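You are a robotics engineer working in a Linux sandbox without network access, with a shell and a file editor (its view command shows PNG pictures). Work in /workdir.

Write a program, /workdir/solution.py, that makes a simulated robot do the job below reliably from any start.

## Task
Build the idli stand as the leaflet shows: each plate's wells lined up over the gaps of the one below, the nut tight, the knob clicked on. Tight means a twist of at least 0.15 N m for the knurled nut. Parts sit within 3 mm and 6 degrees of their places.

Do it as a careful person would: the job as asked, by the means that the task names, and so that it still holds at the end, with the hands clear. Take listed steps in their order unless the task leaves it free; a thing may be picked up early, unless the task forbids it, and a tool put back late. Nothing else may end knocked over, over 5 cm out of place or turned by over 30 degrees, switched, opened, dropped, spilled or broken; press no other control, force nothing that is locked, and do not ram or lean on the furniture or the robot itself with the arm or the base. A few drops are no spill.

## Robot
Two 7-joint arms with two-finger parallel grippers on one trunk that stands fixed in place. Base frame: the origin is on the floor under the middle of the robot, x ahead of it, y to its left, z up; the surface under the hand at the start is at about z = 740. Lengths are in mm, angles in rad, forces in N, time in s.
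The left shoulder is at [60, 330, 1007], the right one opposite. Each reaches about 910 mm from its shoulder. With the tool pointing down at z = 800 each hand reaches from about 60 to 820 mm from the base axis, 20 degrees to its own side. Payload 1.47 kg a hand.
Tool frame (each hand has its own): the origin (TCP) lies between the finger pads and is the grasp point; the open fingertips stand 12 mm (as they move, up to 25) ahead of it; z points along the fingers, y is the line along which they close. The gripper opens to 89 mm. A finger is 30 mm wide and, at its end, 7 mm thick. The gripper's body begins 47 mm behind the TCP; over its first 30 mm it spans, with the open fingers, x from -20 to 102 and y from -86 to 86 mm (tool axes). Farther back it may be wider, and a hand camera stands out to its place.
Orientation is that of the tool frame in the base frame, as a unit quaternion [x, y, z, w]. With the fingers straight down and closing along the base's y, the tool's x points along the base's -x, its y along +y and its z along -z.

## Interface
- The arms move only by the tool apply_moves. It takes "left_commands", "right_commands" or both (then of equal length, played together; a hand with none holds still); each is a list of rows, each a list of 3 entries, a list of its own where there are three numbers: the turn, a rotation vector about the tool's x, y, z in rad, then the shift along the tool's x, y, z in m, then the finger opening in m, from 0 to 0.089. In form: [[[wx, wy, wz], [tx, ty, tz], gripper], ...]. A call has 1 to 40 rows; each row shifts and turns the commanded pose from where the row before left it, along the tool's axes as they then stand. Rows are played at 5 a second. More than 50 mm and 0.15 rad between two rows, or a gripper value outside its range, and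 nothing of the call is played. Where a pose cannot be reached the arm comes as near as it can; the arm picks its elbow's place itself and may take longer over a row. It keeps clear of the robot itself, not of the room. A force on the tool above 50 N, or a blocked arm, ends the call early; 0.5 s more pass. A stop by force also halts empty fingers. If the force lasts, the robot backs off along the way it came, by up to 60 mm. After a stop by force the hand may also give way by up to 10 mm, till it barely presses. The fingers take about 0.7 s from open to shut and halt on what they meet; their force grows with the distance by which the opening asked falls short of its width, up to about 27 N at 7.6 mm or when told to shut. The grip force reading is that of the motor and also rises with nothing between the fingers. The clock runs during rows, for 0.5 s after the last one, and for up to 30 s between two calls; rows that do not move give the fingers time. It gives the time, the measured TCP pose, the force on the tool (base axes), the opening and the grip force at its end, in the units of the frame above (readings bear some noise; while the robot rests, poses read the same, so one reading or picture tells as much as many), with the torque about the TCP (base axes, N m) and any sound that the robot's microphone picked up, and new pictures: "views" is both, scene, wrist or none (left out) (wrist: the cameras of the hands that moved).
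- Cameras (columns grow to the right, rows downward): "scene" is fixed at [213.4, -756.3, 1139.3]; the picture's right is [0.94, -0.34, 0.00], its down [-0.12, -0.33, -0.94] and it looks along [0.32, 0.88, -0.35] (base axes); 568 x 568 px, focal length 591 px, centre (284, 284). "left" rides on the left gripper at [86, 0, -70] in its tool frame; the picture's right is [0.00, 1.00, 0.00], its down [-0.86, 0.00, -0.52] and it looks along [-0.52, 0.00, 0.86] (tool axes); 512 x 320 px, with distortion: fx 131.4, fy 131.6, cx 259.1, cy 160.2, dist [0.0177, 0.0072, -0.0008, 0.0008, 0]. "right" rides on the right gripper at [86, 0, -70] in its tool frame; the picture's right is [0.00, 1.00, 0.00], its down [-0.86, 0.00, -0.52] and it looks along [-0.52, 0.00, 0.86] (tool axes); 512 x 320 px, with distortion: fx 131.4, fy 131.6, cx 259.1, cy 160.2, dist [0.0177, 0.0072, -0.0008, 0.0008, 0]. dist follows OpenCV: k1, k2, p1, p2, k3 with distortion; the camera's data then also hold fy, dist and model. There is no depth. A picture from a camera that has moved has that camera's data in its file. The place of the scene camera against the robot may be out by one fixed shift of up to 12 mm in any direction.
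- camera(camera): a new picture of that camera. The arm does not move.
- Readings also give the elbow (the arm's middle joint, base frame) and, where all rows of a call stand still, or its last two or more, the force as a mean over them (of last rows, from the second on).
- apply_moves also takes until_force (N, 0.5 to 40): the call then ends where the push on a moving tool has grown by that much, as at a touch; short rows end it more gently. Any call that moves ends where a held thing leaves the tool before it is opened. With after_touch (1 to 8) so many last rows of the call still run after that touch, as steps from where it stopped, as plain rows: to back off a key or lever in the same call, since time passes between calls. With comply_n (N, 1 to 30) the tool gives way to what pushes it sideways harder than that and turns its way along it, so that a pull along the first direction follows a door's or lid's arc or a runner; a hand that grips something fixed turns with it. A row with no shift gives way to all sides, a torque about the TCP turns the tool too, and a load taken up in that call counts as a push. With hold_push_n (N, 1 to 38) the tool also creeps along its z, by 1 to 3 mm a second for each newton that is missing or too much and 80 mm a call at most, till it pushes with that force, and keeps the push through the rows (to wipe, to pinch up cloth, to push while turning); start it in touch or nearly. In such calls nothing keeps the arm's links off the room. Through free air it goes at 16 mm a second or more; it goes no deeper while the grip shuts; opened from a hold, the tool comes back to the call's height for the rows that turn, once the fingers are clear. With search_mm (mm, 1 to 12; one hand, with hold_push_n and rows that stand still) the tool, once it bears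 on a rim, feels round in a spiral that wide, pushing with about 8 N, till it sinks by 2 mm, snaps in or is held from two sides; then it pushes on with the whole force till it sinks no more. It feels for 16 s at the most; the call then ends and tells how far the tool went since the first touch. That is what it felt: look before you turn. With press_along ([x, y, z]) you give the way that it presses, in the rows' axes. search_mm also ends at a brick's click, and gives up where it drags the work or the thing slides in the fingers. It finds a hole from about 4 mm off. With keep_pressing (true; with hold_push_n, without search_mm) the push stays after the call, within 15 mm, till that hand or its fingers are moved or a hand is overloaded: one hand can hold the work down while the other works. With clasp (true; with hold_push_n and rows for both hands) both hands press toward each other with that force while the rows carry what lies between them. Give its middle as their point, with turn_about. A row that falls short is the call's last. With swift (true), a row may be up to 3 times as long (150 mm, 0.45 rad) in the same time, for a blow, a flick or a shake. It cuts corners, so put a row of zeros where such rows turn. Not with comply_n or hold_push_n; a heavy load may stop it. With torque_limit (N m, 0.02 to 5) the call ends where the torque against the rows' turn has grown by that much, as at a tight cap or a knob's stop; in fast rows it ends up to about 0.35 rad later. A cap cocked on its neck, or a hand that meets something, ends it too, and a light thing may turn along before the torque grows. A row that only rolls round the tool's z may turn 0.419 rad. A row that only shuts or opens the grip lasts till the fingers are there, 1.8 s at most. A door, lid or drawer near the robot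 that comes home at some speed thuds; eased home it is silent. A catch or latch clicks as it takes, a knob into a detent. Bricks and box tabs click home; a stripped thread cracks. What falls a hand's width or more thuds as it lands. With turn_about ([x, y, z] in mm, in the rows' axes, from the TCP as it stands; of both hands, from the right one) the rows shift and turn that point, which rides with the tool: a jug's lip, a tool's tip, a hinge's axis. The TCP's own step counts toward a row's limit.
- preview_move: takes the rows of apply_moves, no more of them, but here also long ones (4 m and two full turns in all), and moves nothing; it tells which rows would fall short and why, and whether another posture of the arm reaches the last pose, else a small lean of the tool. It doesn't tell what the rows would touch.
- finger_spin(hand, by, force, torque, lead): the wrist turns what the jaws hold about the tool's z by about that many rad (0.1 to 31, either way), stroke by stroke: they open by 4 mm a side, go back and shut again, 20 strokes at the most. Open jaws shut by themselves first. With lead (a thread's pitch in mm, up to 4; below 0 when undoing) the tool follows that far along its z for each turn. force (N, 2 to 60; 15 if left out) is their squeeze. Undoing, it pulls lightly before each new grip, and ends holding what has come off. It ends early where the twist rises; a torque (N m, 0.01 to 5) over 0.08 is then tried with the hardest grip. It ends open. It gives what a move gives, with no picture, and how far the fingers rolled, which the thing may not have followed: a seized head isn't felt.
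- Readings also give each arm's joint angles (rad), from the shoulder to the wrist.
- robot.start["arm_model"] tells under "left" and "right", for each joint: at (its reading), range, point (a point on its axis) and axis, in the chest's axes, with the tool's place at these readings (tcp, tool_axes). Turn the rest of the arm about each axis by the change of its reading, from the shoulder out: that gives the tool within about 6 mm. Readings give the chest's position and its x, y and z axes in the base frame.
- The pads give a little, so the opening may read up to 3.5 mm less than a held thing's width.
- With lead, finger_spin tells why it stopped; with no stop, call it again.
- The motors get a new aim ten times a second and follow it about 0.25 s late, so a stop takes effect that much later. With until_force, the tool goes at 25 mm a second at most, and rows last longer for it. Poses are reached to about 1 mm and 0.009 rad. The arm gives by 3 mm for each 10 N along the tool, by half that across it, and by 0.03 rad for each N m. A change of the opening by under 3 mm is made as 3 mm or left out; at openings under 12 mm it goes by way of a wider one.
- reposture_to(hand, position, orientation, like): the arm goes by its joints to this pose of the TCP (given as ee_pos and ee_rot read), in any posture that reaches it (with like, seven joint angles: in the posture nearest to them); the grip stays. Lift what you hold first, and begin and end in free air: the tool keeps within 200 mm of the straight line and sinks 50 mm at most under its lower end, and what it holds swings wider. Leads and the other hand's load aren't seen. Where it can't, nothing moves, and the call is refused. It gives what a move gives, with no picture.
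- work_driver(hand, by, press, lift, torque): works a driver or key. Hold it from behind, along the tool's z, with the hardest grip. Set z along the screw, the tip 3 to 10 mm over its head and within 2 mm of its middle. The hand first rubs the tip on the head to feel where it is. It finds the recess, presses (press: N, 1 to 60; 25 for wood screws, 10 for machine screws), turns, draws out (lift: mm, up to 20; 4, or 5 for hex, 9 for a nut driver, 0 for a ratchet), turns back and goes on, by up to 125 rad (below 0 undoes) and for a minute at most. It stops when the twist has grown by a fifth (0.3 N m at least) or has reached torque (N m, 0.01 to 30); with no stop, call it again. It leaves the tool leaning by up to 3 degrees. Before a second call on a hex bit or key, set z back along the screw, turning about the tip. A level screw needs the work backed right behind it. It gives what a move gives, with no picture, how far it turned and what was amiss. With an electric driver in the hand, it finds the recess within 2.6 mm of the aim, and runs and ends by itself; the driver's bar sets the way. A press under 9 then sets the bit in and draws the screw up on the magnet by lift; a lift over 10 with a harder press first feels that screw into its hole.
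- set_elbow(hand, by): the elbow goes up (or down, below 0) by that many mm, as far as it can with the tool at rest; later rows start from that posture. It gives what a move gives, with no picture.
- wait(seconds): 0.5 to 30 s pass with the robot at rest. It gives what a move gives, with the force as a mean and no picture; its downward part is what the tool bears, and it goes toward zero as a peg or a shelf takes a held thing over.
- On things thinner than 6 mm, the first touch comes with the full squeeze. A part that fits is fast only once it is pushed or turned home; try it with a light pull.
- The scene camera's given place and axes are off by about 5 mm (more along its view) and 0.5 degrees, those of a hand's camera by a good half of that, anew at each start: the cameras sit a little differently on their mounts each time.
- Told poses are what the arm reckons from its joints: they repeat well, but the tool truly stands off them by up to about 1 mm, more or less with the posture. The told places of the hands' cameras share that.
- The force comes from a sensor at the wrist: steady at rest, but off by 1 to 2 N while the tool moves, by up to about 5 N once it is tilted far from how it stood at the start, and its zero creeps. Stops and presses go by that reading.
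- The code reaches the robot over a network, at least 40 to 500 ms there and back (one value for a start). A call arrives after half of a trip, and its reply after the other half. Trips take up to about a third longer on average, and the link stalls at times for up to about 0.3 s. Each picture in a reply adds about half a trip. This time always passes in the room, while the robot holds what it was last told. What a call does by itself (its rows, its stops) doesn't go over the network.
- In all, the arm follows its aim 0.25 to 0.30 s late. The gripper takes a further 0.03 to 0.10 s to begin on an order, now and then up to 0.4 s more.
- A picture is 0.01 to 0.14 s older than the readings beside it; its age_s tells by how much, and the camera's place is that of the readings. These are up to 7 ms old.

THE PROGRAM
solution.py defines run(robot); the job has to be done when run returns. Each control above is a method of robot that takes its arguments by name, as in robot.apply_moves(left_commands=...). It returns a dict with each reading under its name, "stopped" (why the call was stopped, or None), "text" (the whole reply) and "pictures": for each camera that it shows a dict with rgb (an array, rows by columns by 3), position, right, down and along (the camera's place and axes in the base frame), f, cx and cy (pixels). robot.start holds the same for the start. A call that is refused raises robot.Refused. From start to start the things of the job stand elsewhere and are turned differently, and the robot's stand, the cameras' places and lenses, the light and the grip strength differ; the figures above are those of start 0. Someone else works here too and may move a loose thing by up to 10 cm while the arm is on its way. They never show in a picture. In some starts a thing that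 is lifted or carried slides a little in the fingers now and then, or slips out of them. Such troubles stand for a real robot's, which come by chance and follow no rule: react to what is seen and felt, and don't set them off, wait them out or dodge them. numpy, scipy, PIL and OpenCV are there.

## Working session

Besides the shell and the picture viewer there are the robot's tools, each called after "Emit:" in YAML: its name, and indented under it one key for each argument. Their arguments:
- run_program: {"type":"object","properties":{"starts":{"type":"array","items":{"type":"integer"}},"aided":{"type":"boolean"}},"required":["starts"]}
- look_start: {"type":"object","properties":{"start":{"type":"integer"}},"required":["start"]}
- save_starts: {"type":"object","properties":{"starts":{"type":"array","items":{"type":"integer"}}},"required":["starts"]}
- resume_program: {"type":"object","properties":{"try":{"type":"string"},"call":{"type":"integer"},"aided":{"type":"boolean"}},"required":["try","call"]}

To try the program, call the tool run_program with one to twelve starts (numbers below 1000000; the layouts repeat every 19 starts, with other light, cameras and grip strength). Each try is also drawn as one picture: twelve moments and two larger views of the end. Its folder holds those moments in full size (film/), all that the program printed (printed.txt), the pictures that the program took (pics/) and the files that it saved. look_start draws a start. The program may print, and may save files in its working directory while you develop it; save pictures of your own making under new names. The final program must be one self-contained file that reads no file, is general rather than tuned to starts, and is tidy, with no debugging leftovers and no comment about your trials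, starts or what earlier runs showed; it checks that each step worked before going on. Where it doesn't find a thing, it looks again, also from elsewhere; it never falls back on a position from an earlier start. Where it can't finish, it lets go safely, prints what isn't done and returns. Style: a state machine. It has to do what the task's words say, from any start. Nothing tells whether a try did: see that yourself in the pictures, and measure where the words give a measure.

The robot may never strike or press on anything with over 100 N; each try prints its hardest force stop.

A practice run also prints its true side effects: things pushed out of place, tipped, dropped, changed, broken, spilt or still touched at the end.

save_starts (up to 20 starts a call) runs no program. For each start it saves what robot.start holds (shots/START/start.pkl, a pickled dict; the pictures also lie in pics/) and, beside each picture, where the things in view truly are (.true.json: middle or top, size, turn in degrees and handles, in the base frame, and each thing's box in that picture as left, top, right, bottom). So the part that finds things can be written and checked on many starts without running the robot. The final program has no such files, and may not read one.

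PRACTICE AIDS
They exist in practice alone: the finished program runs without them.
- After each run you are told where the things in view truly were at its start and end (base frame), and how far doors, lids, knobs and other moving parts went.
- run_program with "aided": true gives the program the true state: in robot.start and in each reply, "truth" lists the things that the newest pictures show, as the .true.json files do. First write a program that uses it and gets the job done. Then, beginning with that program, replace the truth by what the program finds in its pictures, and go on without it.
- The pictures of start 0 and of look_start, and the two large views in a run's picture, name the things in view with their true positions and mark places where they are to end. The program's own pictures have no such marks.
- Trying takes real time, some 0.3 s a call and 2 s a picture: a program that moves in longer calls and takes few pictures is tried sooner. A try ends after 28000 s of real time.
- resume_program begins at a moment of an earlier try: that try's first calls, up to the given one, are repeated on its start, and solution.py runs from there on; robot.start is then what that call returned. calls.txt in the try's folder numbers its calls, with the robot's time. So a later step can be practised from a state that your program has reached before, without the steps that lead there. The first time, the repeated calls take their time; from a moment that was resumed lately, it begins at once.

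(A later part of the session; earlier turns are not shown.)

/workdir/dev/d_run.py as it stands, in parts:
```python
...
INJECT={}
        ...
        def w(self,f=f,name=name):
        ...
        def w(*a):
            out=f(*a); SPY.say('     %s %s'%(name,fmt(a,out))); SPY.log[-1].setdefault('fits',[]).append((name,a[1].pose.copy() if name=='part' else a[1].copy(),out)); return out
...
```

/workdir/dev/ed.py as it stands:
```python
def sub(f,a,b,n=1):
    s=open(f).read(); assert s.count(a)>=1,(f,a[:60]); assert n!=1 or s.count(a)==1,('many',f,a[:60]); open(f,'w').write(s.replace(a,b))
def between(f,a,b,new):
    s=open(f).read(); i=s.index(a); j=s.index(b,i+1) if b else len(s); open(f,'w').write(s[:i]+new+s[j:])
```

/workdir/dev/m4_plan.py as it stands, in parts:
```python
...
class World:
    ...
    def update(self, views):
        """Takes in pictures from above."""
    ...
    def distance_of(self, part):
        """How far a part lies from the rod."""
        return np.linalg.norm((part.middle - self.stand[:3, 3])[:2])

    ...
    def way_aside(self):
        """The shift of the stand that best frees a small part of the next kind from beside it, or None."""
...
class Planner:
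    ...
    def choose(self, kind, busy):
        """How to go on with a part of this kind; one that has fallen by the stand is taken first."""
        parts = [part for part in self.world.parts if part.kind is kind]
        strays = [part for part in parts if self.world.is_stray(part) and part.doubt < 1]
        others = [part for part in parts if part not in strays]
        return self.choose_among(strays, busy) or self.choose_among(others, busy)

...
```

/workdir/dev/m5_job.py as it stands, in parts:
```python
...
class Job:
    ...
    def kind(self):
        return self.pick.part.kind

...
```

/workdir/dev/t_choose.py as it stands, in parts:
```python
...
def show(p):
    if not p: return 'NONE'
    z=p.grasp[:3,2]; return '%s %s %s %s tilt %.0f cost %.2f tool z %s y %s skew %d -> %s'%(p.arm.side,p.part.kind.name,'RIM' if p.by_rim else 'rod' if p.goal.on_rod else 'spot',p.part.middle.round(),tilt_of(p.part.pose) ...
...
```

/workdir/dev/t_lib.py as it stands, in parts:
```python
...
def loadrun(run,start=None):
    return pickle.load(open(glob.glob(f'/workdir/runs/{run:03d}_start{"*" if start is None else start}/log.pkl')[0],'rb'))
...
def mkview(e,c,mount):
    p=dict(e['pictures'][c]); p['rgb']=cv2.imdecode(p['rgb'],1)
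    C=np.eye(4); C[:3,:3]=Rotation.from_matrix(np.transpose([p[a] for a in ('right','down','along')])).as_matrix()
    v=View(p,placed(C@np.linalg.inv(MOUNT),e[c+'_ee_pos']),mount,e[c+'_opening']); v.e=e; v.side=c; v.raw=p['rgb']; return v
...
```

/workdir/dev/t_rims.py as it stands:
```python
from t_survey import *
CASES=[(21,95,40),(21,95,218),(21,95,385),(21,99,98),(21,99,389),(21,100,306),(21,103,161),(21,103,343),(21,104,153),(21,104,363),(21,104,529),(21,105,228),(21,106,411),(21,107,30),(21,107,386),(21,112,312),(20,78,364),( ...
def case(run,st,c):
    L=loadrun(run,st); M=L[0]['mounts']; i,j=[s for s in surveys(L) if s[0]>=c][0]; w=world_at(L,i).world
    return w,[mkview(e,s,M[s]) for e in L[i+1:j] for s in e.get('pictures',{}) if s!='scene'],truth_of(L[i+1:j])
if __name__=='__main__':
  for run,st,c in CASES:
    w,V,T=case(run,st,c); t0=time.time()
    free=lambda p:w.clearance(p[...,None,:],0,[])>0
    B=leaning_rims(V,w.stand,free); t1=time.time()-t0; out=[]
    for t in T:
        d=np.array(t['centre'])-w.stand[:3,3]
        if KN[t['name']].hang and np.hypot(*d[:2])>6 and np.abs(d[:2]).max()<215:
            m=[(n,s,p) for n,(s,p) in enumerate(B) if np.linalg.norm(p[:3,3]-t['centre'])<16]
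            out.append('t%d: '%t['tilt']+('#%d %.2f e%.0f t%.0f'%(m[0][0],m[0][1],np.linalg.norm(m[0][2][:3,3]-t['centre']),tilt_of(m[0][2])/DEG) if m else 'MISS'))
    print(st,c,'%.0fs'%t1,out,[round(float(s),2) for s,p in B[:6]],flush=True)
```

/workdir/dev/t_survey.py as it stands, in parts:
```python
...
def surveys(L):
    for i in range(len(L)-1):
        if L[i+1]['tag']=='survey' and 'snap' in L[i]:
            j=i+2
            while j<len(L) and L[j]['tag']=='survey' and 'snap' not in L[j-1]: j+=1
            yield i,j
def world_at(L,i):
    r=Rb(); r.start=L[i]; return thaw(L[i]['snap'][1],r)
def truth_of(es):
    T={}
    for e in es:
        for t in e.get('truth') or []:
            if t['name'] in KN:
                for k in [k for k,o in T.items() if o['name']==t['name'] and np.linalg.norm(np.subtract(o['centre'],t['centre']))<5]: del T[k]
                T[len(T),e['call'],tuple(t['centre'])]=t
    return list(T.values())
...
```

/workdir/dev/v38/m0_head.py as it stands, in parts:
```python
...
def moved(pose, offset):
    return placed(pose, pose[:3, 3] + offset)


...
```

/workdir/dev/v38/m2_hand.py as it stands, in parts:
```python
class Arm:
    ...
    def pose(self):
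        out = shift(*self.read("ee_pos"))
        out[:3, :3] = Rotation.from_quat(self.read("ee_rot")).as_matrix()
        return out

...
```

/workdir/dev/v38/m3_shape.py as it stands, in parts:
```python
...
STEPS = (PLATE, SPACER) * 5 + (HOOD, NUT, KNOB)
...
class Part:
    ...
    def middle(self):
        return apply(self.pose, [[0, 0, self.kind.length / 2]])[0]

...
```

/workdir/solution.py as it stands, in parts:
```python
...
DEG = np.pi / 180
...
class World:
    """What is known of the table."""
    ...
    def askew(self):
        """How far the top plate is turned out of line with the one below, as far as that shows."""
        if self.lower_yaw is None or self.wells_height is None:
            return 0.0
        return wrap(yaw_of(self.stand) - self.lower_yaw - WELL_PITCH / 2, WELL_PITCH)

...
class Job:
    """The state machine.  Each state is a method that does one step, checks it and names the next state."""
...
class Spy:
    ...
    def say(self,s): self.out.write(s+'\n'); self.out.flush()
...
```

```bash
cd /workdir/dev; cat d_run.py d_log.py m6_run.py; cat t_choose.py t_survey.py t_lib.py tr.sh
```

```text
import io, zlib, base64
RESUMES=[]
INJECT={}
UPTO=99
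def freeze(job):
    names={id(v):k for k,v in globals().items() if isinstance(v,(Kind,type)) and k[0].isupper() and k not in('Enum','Rotation') or k=='MOUNT'}
    class P(pickle.Pickler):
        def persistent_id(s,o):
            if o is job.robot: return '@robot'
            if isinstance(o,State): return '@S'+o.name
            if isinstance(o,dict) and 'clock' in o: return '@reply'
            if isinstance(o,Ground): return ('@G',np.packbits(o.floor>TABLE_Z).tobytes())
            return names.get(id(o))
    b=io.BytesIO(); P(b).dump(job.__dict__); return zlib.compress(b.getvalue())
def thaw(data,robot):
    class U(pickle.Unpickler):
        def persistent_load(s,p):
            if p=='@robot': return robot
            if p=='@reply': return dict(robot.start)
            if p[0]=='@G':
                g=Ground.__new__(Ground); g.floor=TABLE_Z+9.0*np.unpackbits(np.frombuffer(p[1],np.uint8))[:len(MAP_X)*len(MAP_Y)].reshape(len(MAP_X),-1); return g
            return State[p[2:]] if p[:2]=='@S' else globals()[p]
    job=Job.__new__(Job); job.__dict__=U(io.BytesIO(zlib.decompress(data))).load(); job.world.__dict__.setdefault('home',job.world.stand); job.__dict__.setdefault('setbacks',0); job.__dict__.setdefault('progress',0); [p.__dict__.setdefault('top',np.zeros(3)) for p in job.world.parts+[job.pick.part] if p] if job.pick else [p.__dict__.setdefault('top',np.zeros(3)) for p in job.world.parts]; job.planner=Planner(job.world,job.arms); return job
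def _wrap_all():
    import functools
    g=globals()
    for st in State:
        name=st.name.lower(); f=getattr(Job,name)
        def w(self,f=f,name=name):
            r=self.robot; r.tag=name; r.job=self; r.extra=dict(step=len(self.world.stack),kind=self.pick.part.kind.name if self.pick else None)
            if self.setbacks>INJECT.get('most',99) and name=='choose': return State.FINISH
            if len(self.world.stack)>=UPTO and name=='choose': return State.FINISH
            r.log[-1].setdefault('snap',(name,freeze(self)))
            t0=time.process_time(); out=f(self); a=self.arm; x=''
            if name=='choose' and out is State.APPROACH: p=self.pick; x='%s %s %s cost %.2f %s'%(p.part.kind.name,p.arm.side,p.part.middle,p.cost,'' if p.goal.on_rod else 'STAGE')
            if name=='survey': x=str(self.world.stand[:2,3])+' '+' '.join('%s(%.0f,%.0f)'%(p.kind.name[0],*p.middle[:2]) for p in self.world.parts)
            if name in('grasp','pinch'): x='open %.1f'%a.opening
            if name in('thread','seat','click'): x='%s %s'%(self.held[:3,3],a.reply.get('heard') or '')
            if name in('screw','tighten'): x='%s %s'%(a.pose[:3,3],a.reply['stopped'])
            r.say('[%d t%.0f c%d cpu%.0f] %s %s'%(len(self.world.stack),a.reply['clock'],r.n,time.process_time()-t0,name,x)); return out
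        setattr(Job,name,w)
    def rec(name,f,fmt):
        def w(*a):
            out=f(*a); SPY.say('     %s %s'%(name,fmt(a,out))); SPY.log[-1].setdefault('fits',[]).append((name,a[1].pose.copy() if name=='part' else a[1].copy(),out)); return out
        return w
    World.measure_part=rec('part',World.measure_part,lambda a,o:'%s tilt %.0f %s'%(o[0][:3,3],tilt_of(o[0])/DEG,(o[1]*100).round()))
    g['measure_held']=rec('held',measure_held,lambda a,o:'%s %.1f deg %s'%((np.linalg.inv(a[1])@o[0])[:3,3],apart(a[1],o[0])[1]/DEG,(o[1]*100).round()))
    World.measure_stand=rec('stand',World.measure_stand,lambda a,o:'%s yaw %.1f %.0f'%(o[0][:2,3],yaw_of(o[0])/DEG,o[1]*100))
    among=Planner.choose_among
    def a2(self,parts,busy):
        return among(self,[p for p in parts if p.overturned and INJECT.get('flip')] or parts,busy)
    Planner.choose_among=a2
    feel=Arm.feel
    def f2(self,goal,force,stride):
        f0=self.read('wrist_force'); out=feel(self,goal,force,stride); j=SPY.job
        if SPY.tag in('thread','seat','click','pinch','slide') or out: SPY.say('     feel %s %s dF %s'%(out,(j.held if j.hold is not None else self.pose)[:3,3],self.read('wrist_force')-f0))
        return out
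    Arm.feel=f2
    move=Arm.move; done=set(); dice=np.random.default_rng(int(SPY.start['pictures']['left']['rgb'].sum()) if 'left' in (SPY.start.get('pictures') or {}) else INJECT.get('seed',0))
    first=dice.integers(*INJECT.get('first',(0,1)))
    if 'count' in INJECT: g['UPTO']=first+INJECT['count']
    def m2(self,*keys,**kw):
        j=SPY.job; n=len(j.world.stack)
        if INJECT and SPY.tag=='carry' and self.load and len(keys)>1 and n>=first and n not in done and self.load.name[0] in INJECT.get('kinds','pshnk') and dice.random()<INJECT.get('low',0):
            done.add(n); poses=self.steps(keys,22); k=int(dice.integers(2,len(poses)+1)); SPY.say('!! INJECT low %s %d of %d'%(self.load.name,k,len(poses)))
            lo=max(0,k-36); self.play(poses[:lo]); poses=(poses+poses[-1:]*3)[lo:k+3]; k+=1-lo
            steps=np.linalg.inv([self.aim]+poses[:-1])@poses; w=self.load.width
            rows=[[Rotation.from_matrix(x[:3,:3]).as_rotvec().tolist(),(x[:3,3]/1000).tolist(),(w+12)/1000*(i>=k)] for i,x in enumerate(steps)]
            self.reply=self.robot.apply_moves(**{self.side+'_commands':rows}); self.aim=self.pose
            self.play([self.aim]*3)
        if (INJECT and SPY.tag=='carry' and self.load and len(keys)==1 and apart(self.aim,keys[0])[0]>50 and n>=first and n not in done
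                and self.load.name[0] in INJECT.get('kinds','pshnk')):
            done.add(n); d=apart(self.aim,keys[0])[0]; s=INJECT.get('at',dice.uniform(10,d+22))
            poses=self.steps([keys[0]],25); end=moved(keys[0],-(s-d)*UP) if s>d else None
            k=len(poses) if end is not None else int(round(s/d*len(poses)))
            poses=poses+[end]*5 if end is not None else (poses+poses[-1:]*3)[:k+3]
            k+=3 if end is not None else 1
            steps=np.linalg.inv([self.aim]+poses[:-1])@poses; w=self.load.width
            rows=[[Rotation.from_matrix(x[:3,:3]).as_rotvec().tolist(),(x[:3,3]/1000).tolist(),(w+12)/1000*(i>=k)] for i,x in enumerate(steps)]
            SPY.say('!! INJECT %s %.0f of %.0f'%(self.load.name,s,d))
            self.reply=self.robot.apply_moves(**{self.side+'_commands':rows}); self.aim=self.pose
            self.play([self.aim]*3)
        return move(self,*keys,**kw)
    Arm.move=m2
def run(robot):
    global SPY
    np.set_printoptions(precision=1,suppress=True,linewidth=190)
    SPY=robot=Spy(robot); _wrap_all()
    s=robot.start; RESUME=min(RESUMES,key=lambda r:np.linalg.norm(np.r_[s['left_ee_pos'],s['right_ee_pos'],s['clock']]-r[3]),default=None)
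    if RESUME: job=thaw(base64.b64decode(RESUME[1]),robot); job.state=State[RESUME[0].upper()]; robot.n=RESUME[2]
    else: job=Job(robot)
    globals()['print']=lambda s:(SPY.say('!! '+s),s[0].isupper() and __import__('builtins').print(s[:40]))
    try: job.run()
    except Exception:
        import traceback; print(traceback.format_exc()[-90:]); SPY.say(traceback.format_exc())
    SPY.log[0]['mounts']={a.side:a.mount for a in job.arms}; robot.save()

import pickle, time
class Spy:
    """dev only: logs replies"""
    def __init__(self, robot):
        self._r=robot; self.start=robot.start; self.Refused=robot.Refused; self.log=[]; self.tag='start'; self.n=0; self.truth=robot.start.get('truth'); self.extra={}; self.out=open('trace.txt','w')
        self.note('start',{},robot.start)
    def say(self,s): self.out.write(s+'\n'); self.out.flush()
    def note(self,name,kw,r):
        e={k:v for k,v in r.items() if k not in('pictures','truth')}
        e.update(call=self.n,name=name,tag=self.tag,kw={k:(v if 'commands' not in k else len(v)) for k,v in kw.items()},extra=dict(self.extra))
        if getattr(self,'__dict__').get('job') and self.job.hold is not None: e['hold']=self.job.hold.copy()
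        if r.get('pictures'):
            e['truth']=r.get('truth')
            e['pictures']={c:{**p,'rgb':cv2.imencode('.png',p['rgb'],[cv2.IMWRITE_PNG_COMPRESSION,1])[1]} for c,p in r['pictures'].items()}
        if r.get('truth'): self.truth=r['truth']
        self.log.append(e)
    def __getattr__(self,name):
        f=getattr(self._r,name)
        def g(**kw):
            self.n+=1; r=f(**kw); self.note(name,kw,r); return r
        return g
    def save(self): pickle.dump(self.log,open('log.pkl','wb'))


def run(robot):
    Job(robot).run()
# t_choose.py run start call ... : what would be planned after this survey
from t_rims import *
def show(p):
    if not p: return 'NONE'
    z=p.grasp[:3,2]; return '%s %s %s %s tilt %.0f cost %.2f tool z %s y %s skew %d -> %s'%(p.arm.side,p.part.kind.name,'RIM' if p.by_rim else 'rod' if p.goal.on_rod else 'spot',p.part.middle.round(),tilt_of(p.part.pose)/DEG,p.cost,z.round(1),p.grasp[:3,1].round(1),p.skew,p.goal.position.round())
if __name__=='__main__':
  a=list(map(int,sys.argv[2:]))
  for st,c in zip(a[::2],a[1::2]):
    run=int(sys.argv[1]); L=loadrun(run,st); M=L[0]['mounts']; i,j=[s for s in surveys(L) if s[0]>=c][0]; job=world_at(L,i); w=job.world
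    V=[mkview(e,s,M[s]) for e in L[i+1:j] for s in e.get('pictures',{}) if s!='scene']; T=truth_of(L[i+1:j]); w.update(V); k=STEPS[len(w.stack)]
    for p in w.parts:
        t=min(T,key=lambda t:np.linalg.norm(t['centre']-p.middle))
        if p.kind.hang and t['tilt']>90: p.pose=p.rim@turn('x',np.pi)@shift(0,0,-p.kind.rim_z)
        if p.kind is k and not k.hang and w.distance_of(p)<130:
            p.pose,sh=w.measure_part(p,near_views(V,p.middle)); p.pose=moved(p.pose,t['centre']-p.middle)
    w.parts=[p for p in w.parts if p.kind is not k or w.distance_of(p)<130 or p.overturned or setattr(p,'kind',replace(k))]
    t0=time.time(); p=job.planner.choose(k,job.arm); print(st,c,'seat',w.seat_z,['r%.0f'%w.distance_of(x) for x in w.parts if x.kind is k],show(p),'%.0fs'%(time.time()-t0),flush=True)
# t_survey.py run [starts] : redo every survey, compare with the truth
from t_lib import *
import io,zlib
src=open('d_run.py').read(); exec(src[src.index('def thaw'):src.index('def _wrap_all')])
class Rb: pass
def surveys(L):
    for i in range(len(L)-1):
        if L[i+1]['tag']=='survey' and 'snap' in L[i]:
            j=i+2
            while j<len(L) and L[j]['tag']=='survey' and 'snap' not in L[j-1]: j+=1
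            yield i,j
def world_at(L,i):
    r=Rb(); r.start=L[i]; return thaw(L[i]['snap'][1],r)
def truth_of(es):
    T={}
    for e in es:
        for t in e.get('truth') or []:
            if t['name'] in KN:
                for k in [k for k,o in T.items() if o['name']==t['name'] and np.linalg.norm(np.subtract(o['centre'],t['centre']))<5]: del T[k]
                T[len(T),e['call'],tuple(t['centre'])]=t
    return list(T.values())
if __name__=='__main__':
  run=int(sys.argv[1])
  for st in list(map(int,sys.argv[2:])) or starts(run):
    L=loadrun(run,st); M=L[0]['mounts']; once=set()
    for i,j in surveys(L):
        es=L[i+(i>0):j]; V=[mkview(e,s,M[s]) for e in es for s in e.get('pictures',{}) if s!='scene']
        w=world_at(L,i).world
        if len(V)<5 or (len(w.stack),w.ground is None) in once and not os.environ.get("ALL"): continue
        once.add((len(w.stack),w.ground is None)); w.update(V); T=truth_of(es); out=[]
        if w.stand is None: print(st,i,'NO STAND'); continue
        T=[t for t in T if np.linalg.norm(np.array(t['centre'][:2])-w.stand[:2,3])>6]; used=set()
        for t in T:
            c=[p for p in w.parts if np.linalg.norm((p.middle-t['centre'])[:2])<14 and p.kind is KN[t['name']]]
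            if not c: out.append('MISS %s %s tilt %d'%(t['name'].split()[-1],t['centre'],t['tilt']))
            else:
                used.add(id(c[0]))
                if c[0].doubt>0.25 or abs(tilt_of(c[0].pose)/DEG-min(t['tilt'],180-t['tilt']))>6 and c[0].kind.hang: out.append('%s d%.1f tilt %.0f/%d'%(c[0].kind.name,c[0].doubt,tilt_of(c[0].pose)/DEG,t['tilt']))
        out+=['FALSE %s %s d%.1f'%(p.kind.name,p.middle.round(),p.doubt) for p in w.parts if id(p) not in used]
        if out: print(st,i,len(w.stack),'; '.join(out),flush=True)
import sys,glob,pickle,time,os
from mont import mont
for f in ('m0_head','m1_arm','m3_view','m3_fit','m3_shape','m3_find','m2_hand','m4_plan','m5_job'):
    if os.path.exists(f+'.py'): exec(compile(open(f+'.py').read(),f+'.py','exec'))
np.set_printoptions(precision=2,suppress=True,linewidth=190)
KN={'idli plate':PLATE,'brass spacer':SPACER,'drip hood':HOOD,'knurled nut':NUT,'black lifting knob':KNOB}
def tpose(t):
    k=KN[t['name']]; h=k.length+k.hang
    return shift(*t['centre'])@turn('z',(t['yaw']-30)*DEG)@shift(0,0,k.hang-h/2)
def loadrun(run,start=None):
    return pickle.load(open(glob.glob(f'/workdir/runs/{run:03d}_start{"*" if start is None else start}/log.pkl')[0],'rb'))
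def starts(run): return sorted(int(p.split('start')[-1]) for p in glob.glob(f'/workdir/runs/{run:03d}_start*') if os.path.exists(p+'/log.pkl'))
def mkview(e,c,mount):
    p=dict(e['pictures'][c]); p['rgb']=cv2.imdecode(p['rgb'],1)
    C=np.eye(4); C[:3,:3]=Rotation.from_matrix(np.transpose([p[a] for a in ('right','down','along')])).as_matrix()
    v=View(p,placed(C@np.linalg.inv(MOUNT),e[c+'_ee_pos']),mount,e[c+'_opening']); v.e=e; v.side=c; v.raw=p['rgb']; return v
def calib(L,c):
    vs=[mkview(e,c,MOUNT) for e in L if c in e.get('pictures',{}) and e.get(c+'_opening',0)>88][:4]
    for v in vs: v.pose=MOUNT; v.open[2:-2,2:-2]=1
    o=segments(apply(np.linalg.inv(MOUNT),np.vstack([GRIPPER_EDGES,GRIPPER_EDGES*[1,-1,1]])),1.0)
    d,s=fit(lambda e:o,MOUNT,vs,[1.8,1.8,3.6,.004,.004,.004]); return MOUNT@np.linalg.inv(d)@MOUNT
def allviews(L,mounts=None):
    M=mounts or {c:calib(L,c) for c in SIDES}
    return [mkview(e,c,M[c]) for e in L for c in e.get('pictures',{}) if c!='scene' and c+'_ee_pos' in e]
def alltruth(L):
    out={}
    for e in L:
        for t in e.get('truth') or []: out[(t['name'],tuple(np.round(np.array(t['centre'])/15)))]=t
    return list(out.values())
def zoom(v,pts,centre,half,k,gamma=0.7):
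    c=np.round(v.project(np.array([centre],float))[0]).astype(int)
    im=cv2.getRectSubPix(v.raw,(2*half,2*half),(float(c[0])-0.5,float(c[1])-0.5)); im=(255*(im/255.)**gamma).astype(np.uint8)
    im=cv2.resize(im,None,fx=k,fy=k,interpolation=cv2.INTER_CUBIC)
    for p in (v.project(pts) if len(pts) else []):
        q=np.round((p-c+half+0.5)*k-0.5).astype(int)
        if (q>=0).all() and (q<2*half*k).all(): im[q[1],q[0]]=(255,0,0)
    return im
#!/bin/bash
# tr.sh run : troubles of each start
for d in /workdir/runs/$(printf %03d $1)_start*; do echo "== ${d##*_}"; awk '/^\[/{last=$1" "$3} /^!!/{s=substr($0,4,95); if(s==p){n++}else{if(n)print "    x" n+1; n=0; print "  " last " " s}; p=s} /STAGE/{print "  " $0} /Traceback|Error/{print} END{if(n)print "    x" n+1}' $d/trace.txt; done
```

```bash
cd /workdir/dev; export OMP_NUM_THREADS=1
python3 - <<'E'
import sys; sys.path.insert(0,'.')
from ed import *
sub('d_run.py',"job.world.__dict__.setdefault('home',job.world.stand);","job.world.__dict__.setdefault('home',job.world.stand); job.world.__dict__.setdefault('lower_yaw',None);")
E
grep -n "plate_below" -A14 m3_shape.py m3_find.py | head -60; tail -60 ../runs/038_start174/trace.txt | cut -c1-200
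```

```text
m3_find.py:103:def plate_below(eye):
m3_find.py-104-    """The edges of the wells and holes that show of a plate under the one at the origin."""
m3_find.py-105-    pair = Shape(((PLATE.radius + 0.5, 0.0, 0.9),)) + (WELLS + STEAM_HOLES).raised(-PLATE.length - SPACER.length)
m3_find.py-106-    points, tangents = pair(eye)
m3_find.py-107-    return points[points[:, 2] < -5], tangents[points[:, 2] < -5]
m3_find.py-108-
m3_find.py-109-
m3_find.py-110-def measure_disc(guesses, views):
m3_find.py-111-    """A disc near the best guess at its rim: the share of the rim and of the wells that show, and the disc
m3_find.py-112-    taken as a plate and as the hood."""
m3_find.py-113-    views, close = near_views(views, guesses[0][:3, 3], 5), near_views(views, guesses[0][:3, 3])
m3_find.py-114-    rims = [fit(RIM, guess, close, [3, 3, 4, 0.07, 0.07, 0]) for guess in guesses]
m3_find.py-115-    rim, _ = max(rims, key=lambda found: found[1].mean() - 0.1 * tilt_of(found[0]))
m3_find.py-116-    plate, _ = fit(PLATE.shape, best_yaw(rim @ shift(0, 0, -PLATE.rim_z), close), close, [2, 2, 1, 0.03, 0.03, 0.04])
m3_find.py-117-    hood, _ = fit(HOOD.shape, rim @ shift(0, 0, -HOOD.rim_z), close, [2, 2, 2, 0.04, 0.04, 0])
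     stand [840.6 -83.1] yaw 0.0 25
[12 t1625 c635 cpu3] survey [631.9  62.6] k(697,9)
!! choose: no knob is in sight and in reach
[12 t1625 c635 cpu0] recover 
     stand [632.   62.4] yaw 0.0 60
     stand [632.   62.4] yaw 0.0 60
     stand [ 916.8 -349.2] yaw 0.0 13
     stand [ 969.5 -378.5] yaw 0.0 11
     stand [839.8 -83.2] yaw 0.0 23
[12 t1718 c680 cpu3] survey [632.   62.4] k(700,12)
!! choose: no knob is in sight and in reach
[12 t1718 c680 cpu0] recover 
     stand [632.   62.9] yaw 0.0 57
     stand [632.   62.8] yaw 0.0 57
     stand [838.9 -82. ] yaw 0.0 22
     stand [ 411.6 -498.8] yaw 0.0 6
[12 t1823 c731 cpu3] survey [632.   62.8] k(697,12)
!! choose: no knob is in sight and in reach
[12 t1823 c731 cpu0] recover 
     stand [632.1  62.4] yaw 0.0 61
     stand [632.1  62.4] yaw 0.0 61
     stand [840.3 -83.3] yaw 0.0 26
[12 t1931 c783 cpu4] survey [632.1  62.4] k(697,9)
!! choose: no knob is in sight and in reach
[12 t1931 c783 cpu0] recover 
     stand [632.   62.4] yaw 0.0 62
     stand [632.   62.4] yaw 0.0 62
     stand [ 918.  -347.6] yaw 0.0 13
     stand [ 971.3 -380.2] yaw 0.0 11
     stand [840.  -83.1] yaw 0.0 23
[12 t2025 c828 cpu3] survey [632.   62.4] k(700,9)
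!! choose: no knob is in sight and in reach
[12 t2025 c828 cpu0] recover 
     stand [631.8  63. ] yaw 0.0 57
     stand [631.5  62.6] yaw 0.0 58
     stand [837.7 -81.6] yaw 0.0 22
[12 t2133 c880 cpu3] survey [631.5  62.6] k(700,9)
!! choose: no knob is in sight and in reach
[12 t2133 c880 cpu0] recover 
     stand [632.1  62.6] yaw 0.0 60
     stand [632.   62.6] yaw 0.0 60
     stand [840.4 -83.3] yaw 0.0 26
[12 t2239 c932 cpu3] survey [632.1  62.6] k(697,9)
!! choose: no knob is in sight and in reach
[12 t2239 c932 cpu0] recover 
     stand [632.   62.4] yaw 0.0 60
     stand [632.   62.4] yaw 0.0 60
     stand [ 916.9 -346.6] yaw 0.0 13
     stand [ 969. -379.] yaw 0.0 12
     stand [839.4 -83.2] yaw 0.0 23
[12 t2333 c977 cpu3] survey [632.   62.4] k(700,9)
!! choose: no knob is in sight and in reach
[12 t2333 c977 cpu0] recover 
     stand [631.9  62.8] yaw 0.0 57
     stand [631.4  62.6] yaw 0.0 60
     stand [836.5 -81.5] yaw 0.0 21
[12 t2438 c1029 cpu3] survey [631.4  62.6] k(697,9)
!! choose: no knob is in sight and in reach
!! Not done: knob (step 13)
[12 t2458 c1035 cpu0] finish 
```

```bash
cd /workdir/dev; export OMP_NUM_THREADS=1
cat > t_aside.py <<'E'
# t_aside.py run start call : way_aside after a survey
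from t_choose import *
run,st=int(sys.argv[1]),int(sys.argv[2]); L=loadrun(run,st); M=L[0]['mounts']
for c in map(int,sys.argv[3:]):
    i,j=[s for s in surveys(L) if s[0]>=c][0]; job=world_at(L,i); w=job.world
    V=[mkview(e,s,M[s]) for e in L[i+1:j] for s in e.get('pictures',{}) if s!='scene']; T=truth_of(L[i+1:j]); w.update(V); k=STEPS[len(w.stack)]
    print(c,[(p.kind.name,p.middle.round(),p.pose[:3,2].round(1),round(p.doubt,2)) for p in w.parts],[(t['name'],t['centre'],t['tilt'],t['yaw']) for t in T if KN[t['name']] is k])
    for n in range(3):
        t0=time.time(); p=job.planner.choose(k,job.arm); print('  ',w.stand[:2,3],['r%.0f'%w.distance_of(x) for x in w.parts if x.kind is k],show(p),'%.0fs'%(time.time()-t0),flush=True)
        if p: break
        o=w.way_aside(); print('   aside',o)
        if o is None: break
        w.stand=moved(w.stand,o)
E
python3 t_aside.py 38 174 440 487 531; grep -n "^\[\|^!!" ../runs/038_start174/trace.txt | sed -n '/^[0-9]*:\[1[12] /,$p' | head -30 | cut -c1-160
```

```text
440 [('knob', array([700.,   9., 756.]), array([0., 0., 1.]), 0.0)] [('black lifting knob', [700.0, 12.0, 755.0], 180, -117.0)]
   [631.93  62.48] ['r86'] NONE 8s
   aside [-24.04  24.04   0.  ]
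   [607.89  86.53] ['r120'] right knob rod [700.   9. 756.] tilt 0 cost 1.54 tool z [ 0.2  0.6 -0.8] y [-1.   0.3  0. ] skew -40 -> [608.  87. 913.] 1s
487 [('knob', array([700.,   9., 756.]), array([0., 0., 1.]), 0.0)] [('black lifting knob', [700.0, 12.0, 755.0], 180, -117.0)]
   [631.93  62.48] ['r86'] NONE 8s
   aside [-24.04  24.04   0.  ]
   [607.89  86.53] ['r120'] right knob rod [700.   9. 756.] tilt 0 cost 1.54 tool z [ 0.2  0.6 -0.8] y [-1.   0.3  0. ] skew -40 -> [608.  87. 913.] 1s
531 [('knob', array([700.,   9., 756.]), array([0., 0., 1.]), 0.0)] [('black lifting knob', [700.0, 12.0, 755.0], 180, -117.0)]
   [632.    62.97] ['r86'] NONE 7s
   aside [-24.04  24.04   0.  ]
   [607.96  87.02] ['r120'] right knob rod [700.   9. 756.] tilt 0 cost 1.51 tool z [ 0.2  0.6 -0.8] y [-1.   0.3  0. ] skew -40 -> [608.  87. 913.] 1s
240:[11 t1011 c414 cpu0] release 
241:[11 t1011 c414 cpu2] choose nut right [742.6 -85.  755. ] cost 0.60 
244:[11 t1027 c420 cpu7] approach 
246:[11 t1041 c425 cpu0] grasp open 26.0
250:[11 t1050 c428 cpu0] carry 
252:[11 t1061 c433 cpu0] thread [631.5  63.7 917.6] 
256:[11 t1068 c436 cpu0] seat [631.3  62.9 902.7] 
258:[12 t1071 c438 cpu0] release 
259:[12 t1071 c438 cpu0] choose 
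261:[12 t1262 c457 cpu0] screw [631.3  61.8 927.4] the twist at the wrist rose to the torque asked for
262:[12 t1279 c468 cpu0] tighten [630.9  62.1 925.1] None
263:[12 t1279 c468 cpu1] choose knob right [ 745.1 -334.3  764.5] cost 0.65 
266:[12 t1309 c480 cpu5] approach 
268:[12 t1320 c485 cpu0] grasp open 33.7
269:!! carry: the knob has left the fingers
270:[12 t1327 c487 cpu0] recover 
276:[12 t1410 c531 cpu3] survey [631.9  62.5] k(700,9)
277:!! choose: no knob is in sight and in reach
278:[12 t1410 c531 cpu0] recover 
282:[12 t1516 c583 cpu3] survey [632.  63.] k(700,9)
283:!! choose: no knob is in sight and in reach
284:[12 t1516 c583 cpu0] recover 
288:[12 t1625 c635 cpu3] survey [631.9  62.6] k(697,9)
289:!! choose: no knob is in sight and in reach
290:[12 t1625 c635 cpu0] recover 
296:[12 t1718 c680 cpu3] survey [632.   62.4] k(700,12)
297:!! choose: no knob is in sight and in reach
298:[12 t1718 c680 cpu0] recover 
303:[12 t1823 c731 cpu3] survey [632.   62.8] k(697,12)
304:!! choose: no knob is in sight and in reach
```

```bash
cd /workdir/dev; export OMP_NUM_THREADS=1
python3 - <<'E'
import sys; sys.path.insert(0,'.')
from ed import *
sub('d_run.py',"    def m2(self,*keys,**kw):","""    if INJECT.get('yaw'):
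        at=first+first%2; off=dice.choice([-1,1])*dice.uniform(4.5,25)*DEG; late=dice.random()<0.5; done.add(at); wy=Job.wanted_yaw; ask=World.askew.fget
        SPY.say('!! INJECT yaw %.1f at %d late %s'%(off/DEG,at,late))
        Job.wanted_yaw=lambda j: None if wy(j) is None else wy(j)+off*(len(j.world.stack)==at)
        World.askew=property(lambda w: 0.0 if late and len(w.stack)==at+1 else ask(w))
    ml=World.measure_lower
    def ml2(w,views):
        a=w.lower_yaw; ml(w,views); SPY.say('     lower %.1f -> %.1f askew %.1f'%(a/DEG,w.lower_yaw/DEG,w.askew/DEG))
    World.measure_lower=ml2
    def m2(self,*keys,**kw):""")
sub('d_run.py',"s=INJECT.get('at',dice.uniform(10,d+22))","s=INJECT.get('at',dice.uniform(*INJECT.get('span',(10,d+22))))")
sub('d_run.py',"'pinch','slide')","'pinch','slide','align')")
E
./build.sh dev; echo "INJECT=dict(first=(1,7),most=6,count=5,kinds='p',span=(30,140),yaw=1)" >> ../solution.py; python3 -m py_compile ../solution.py
```

```text
(no output)
```

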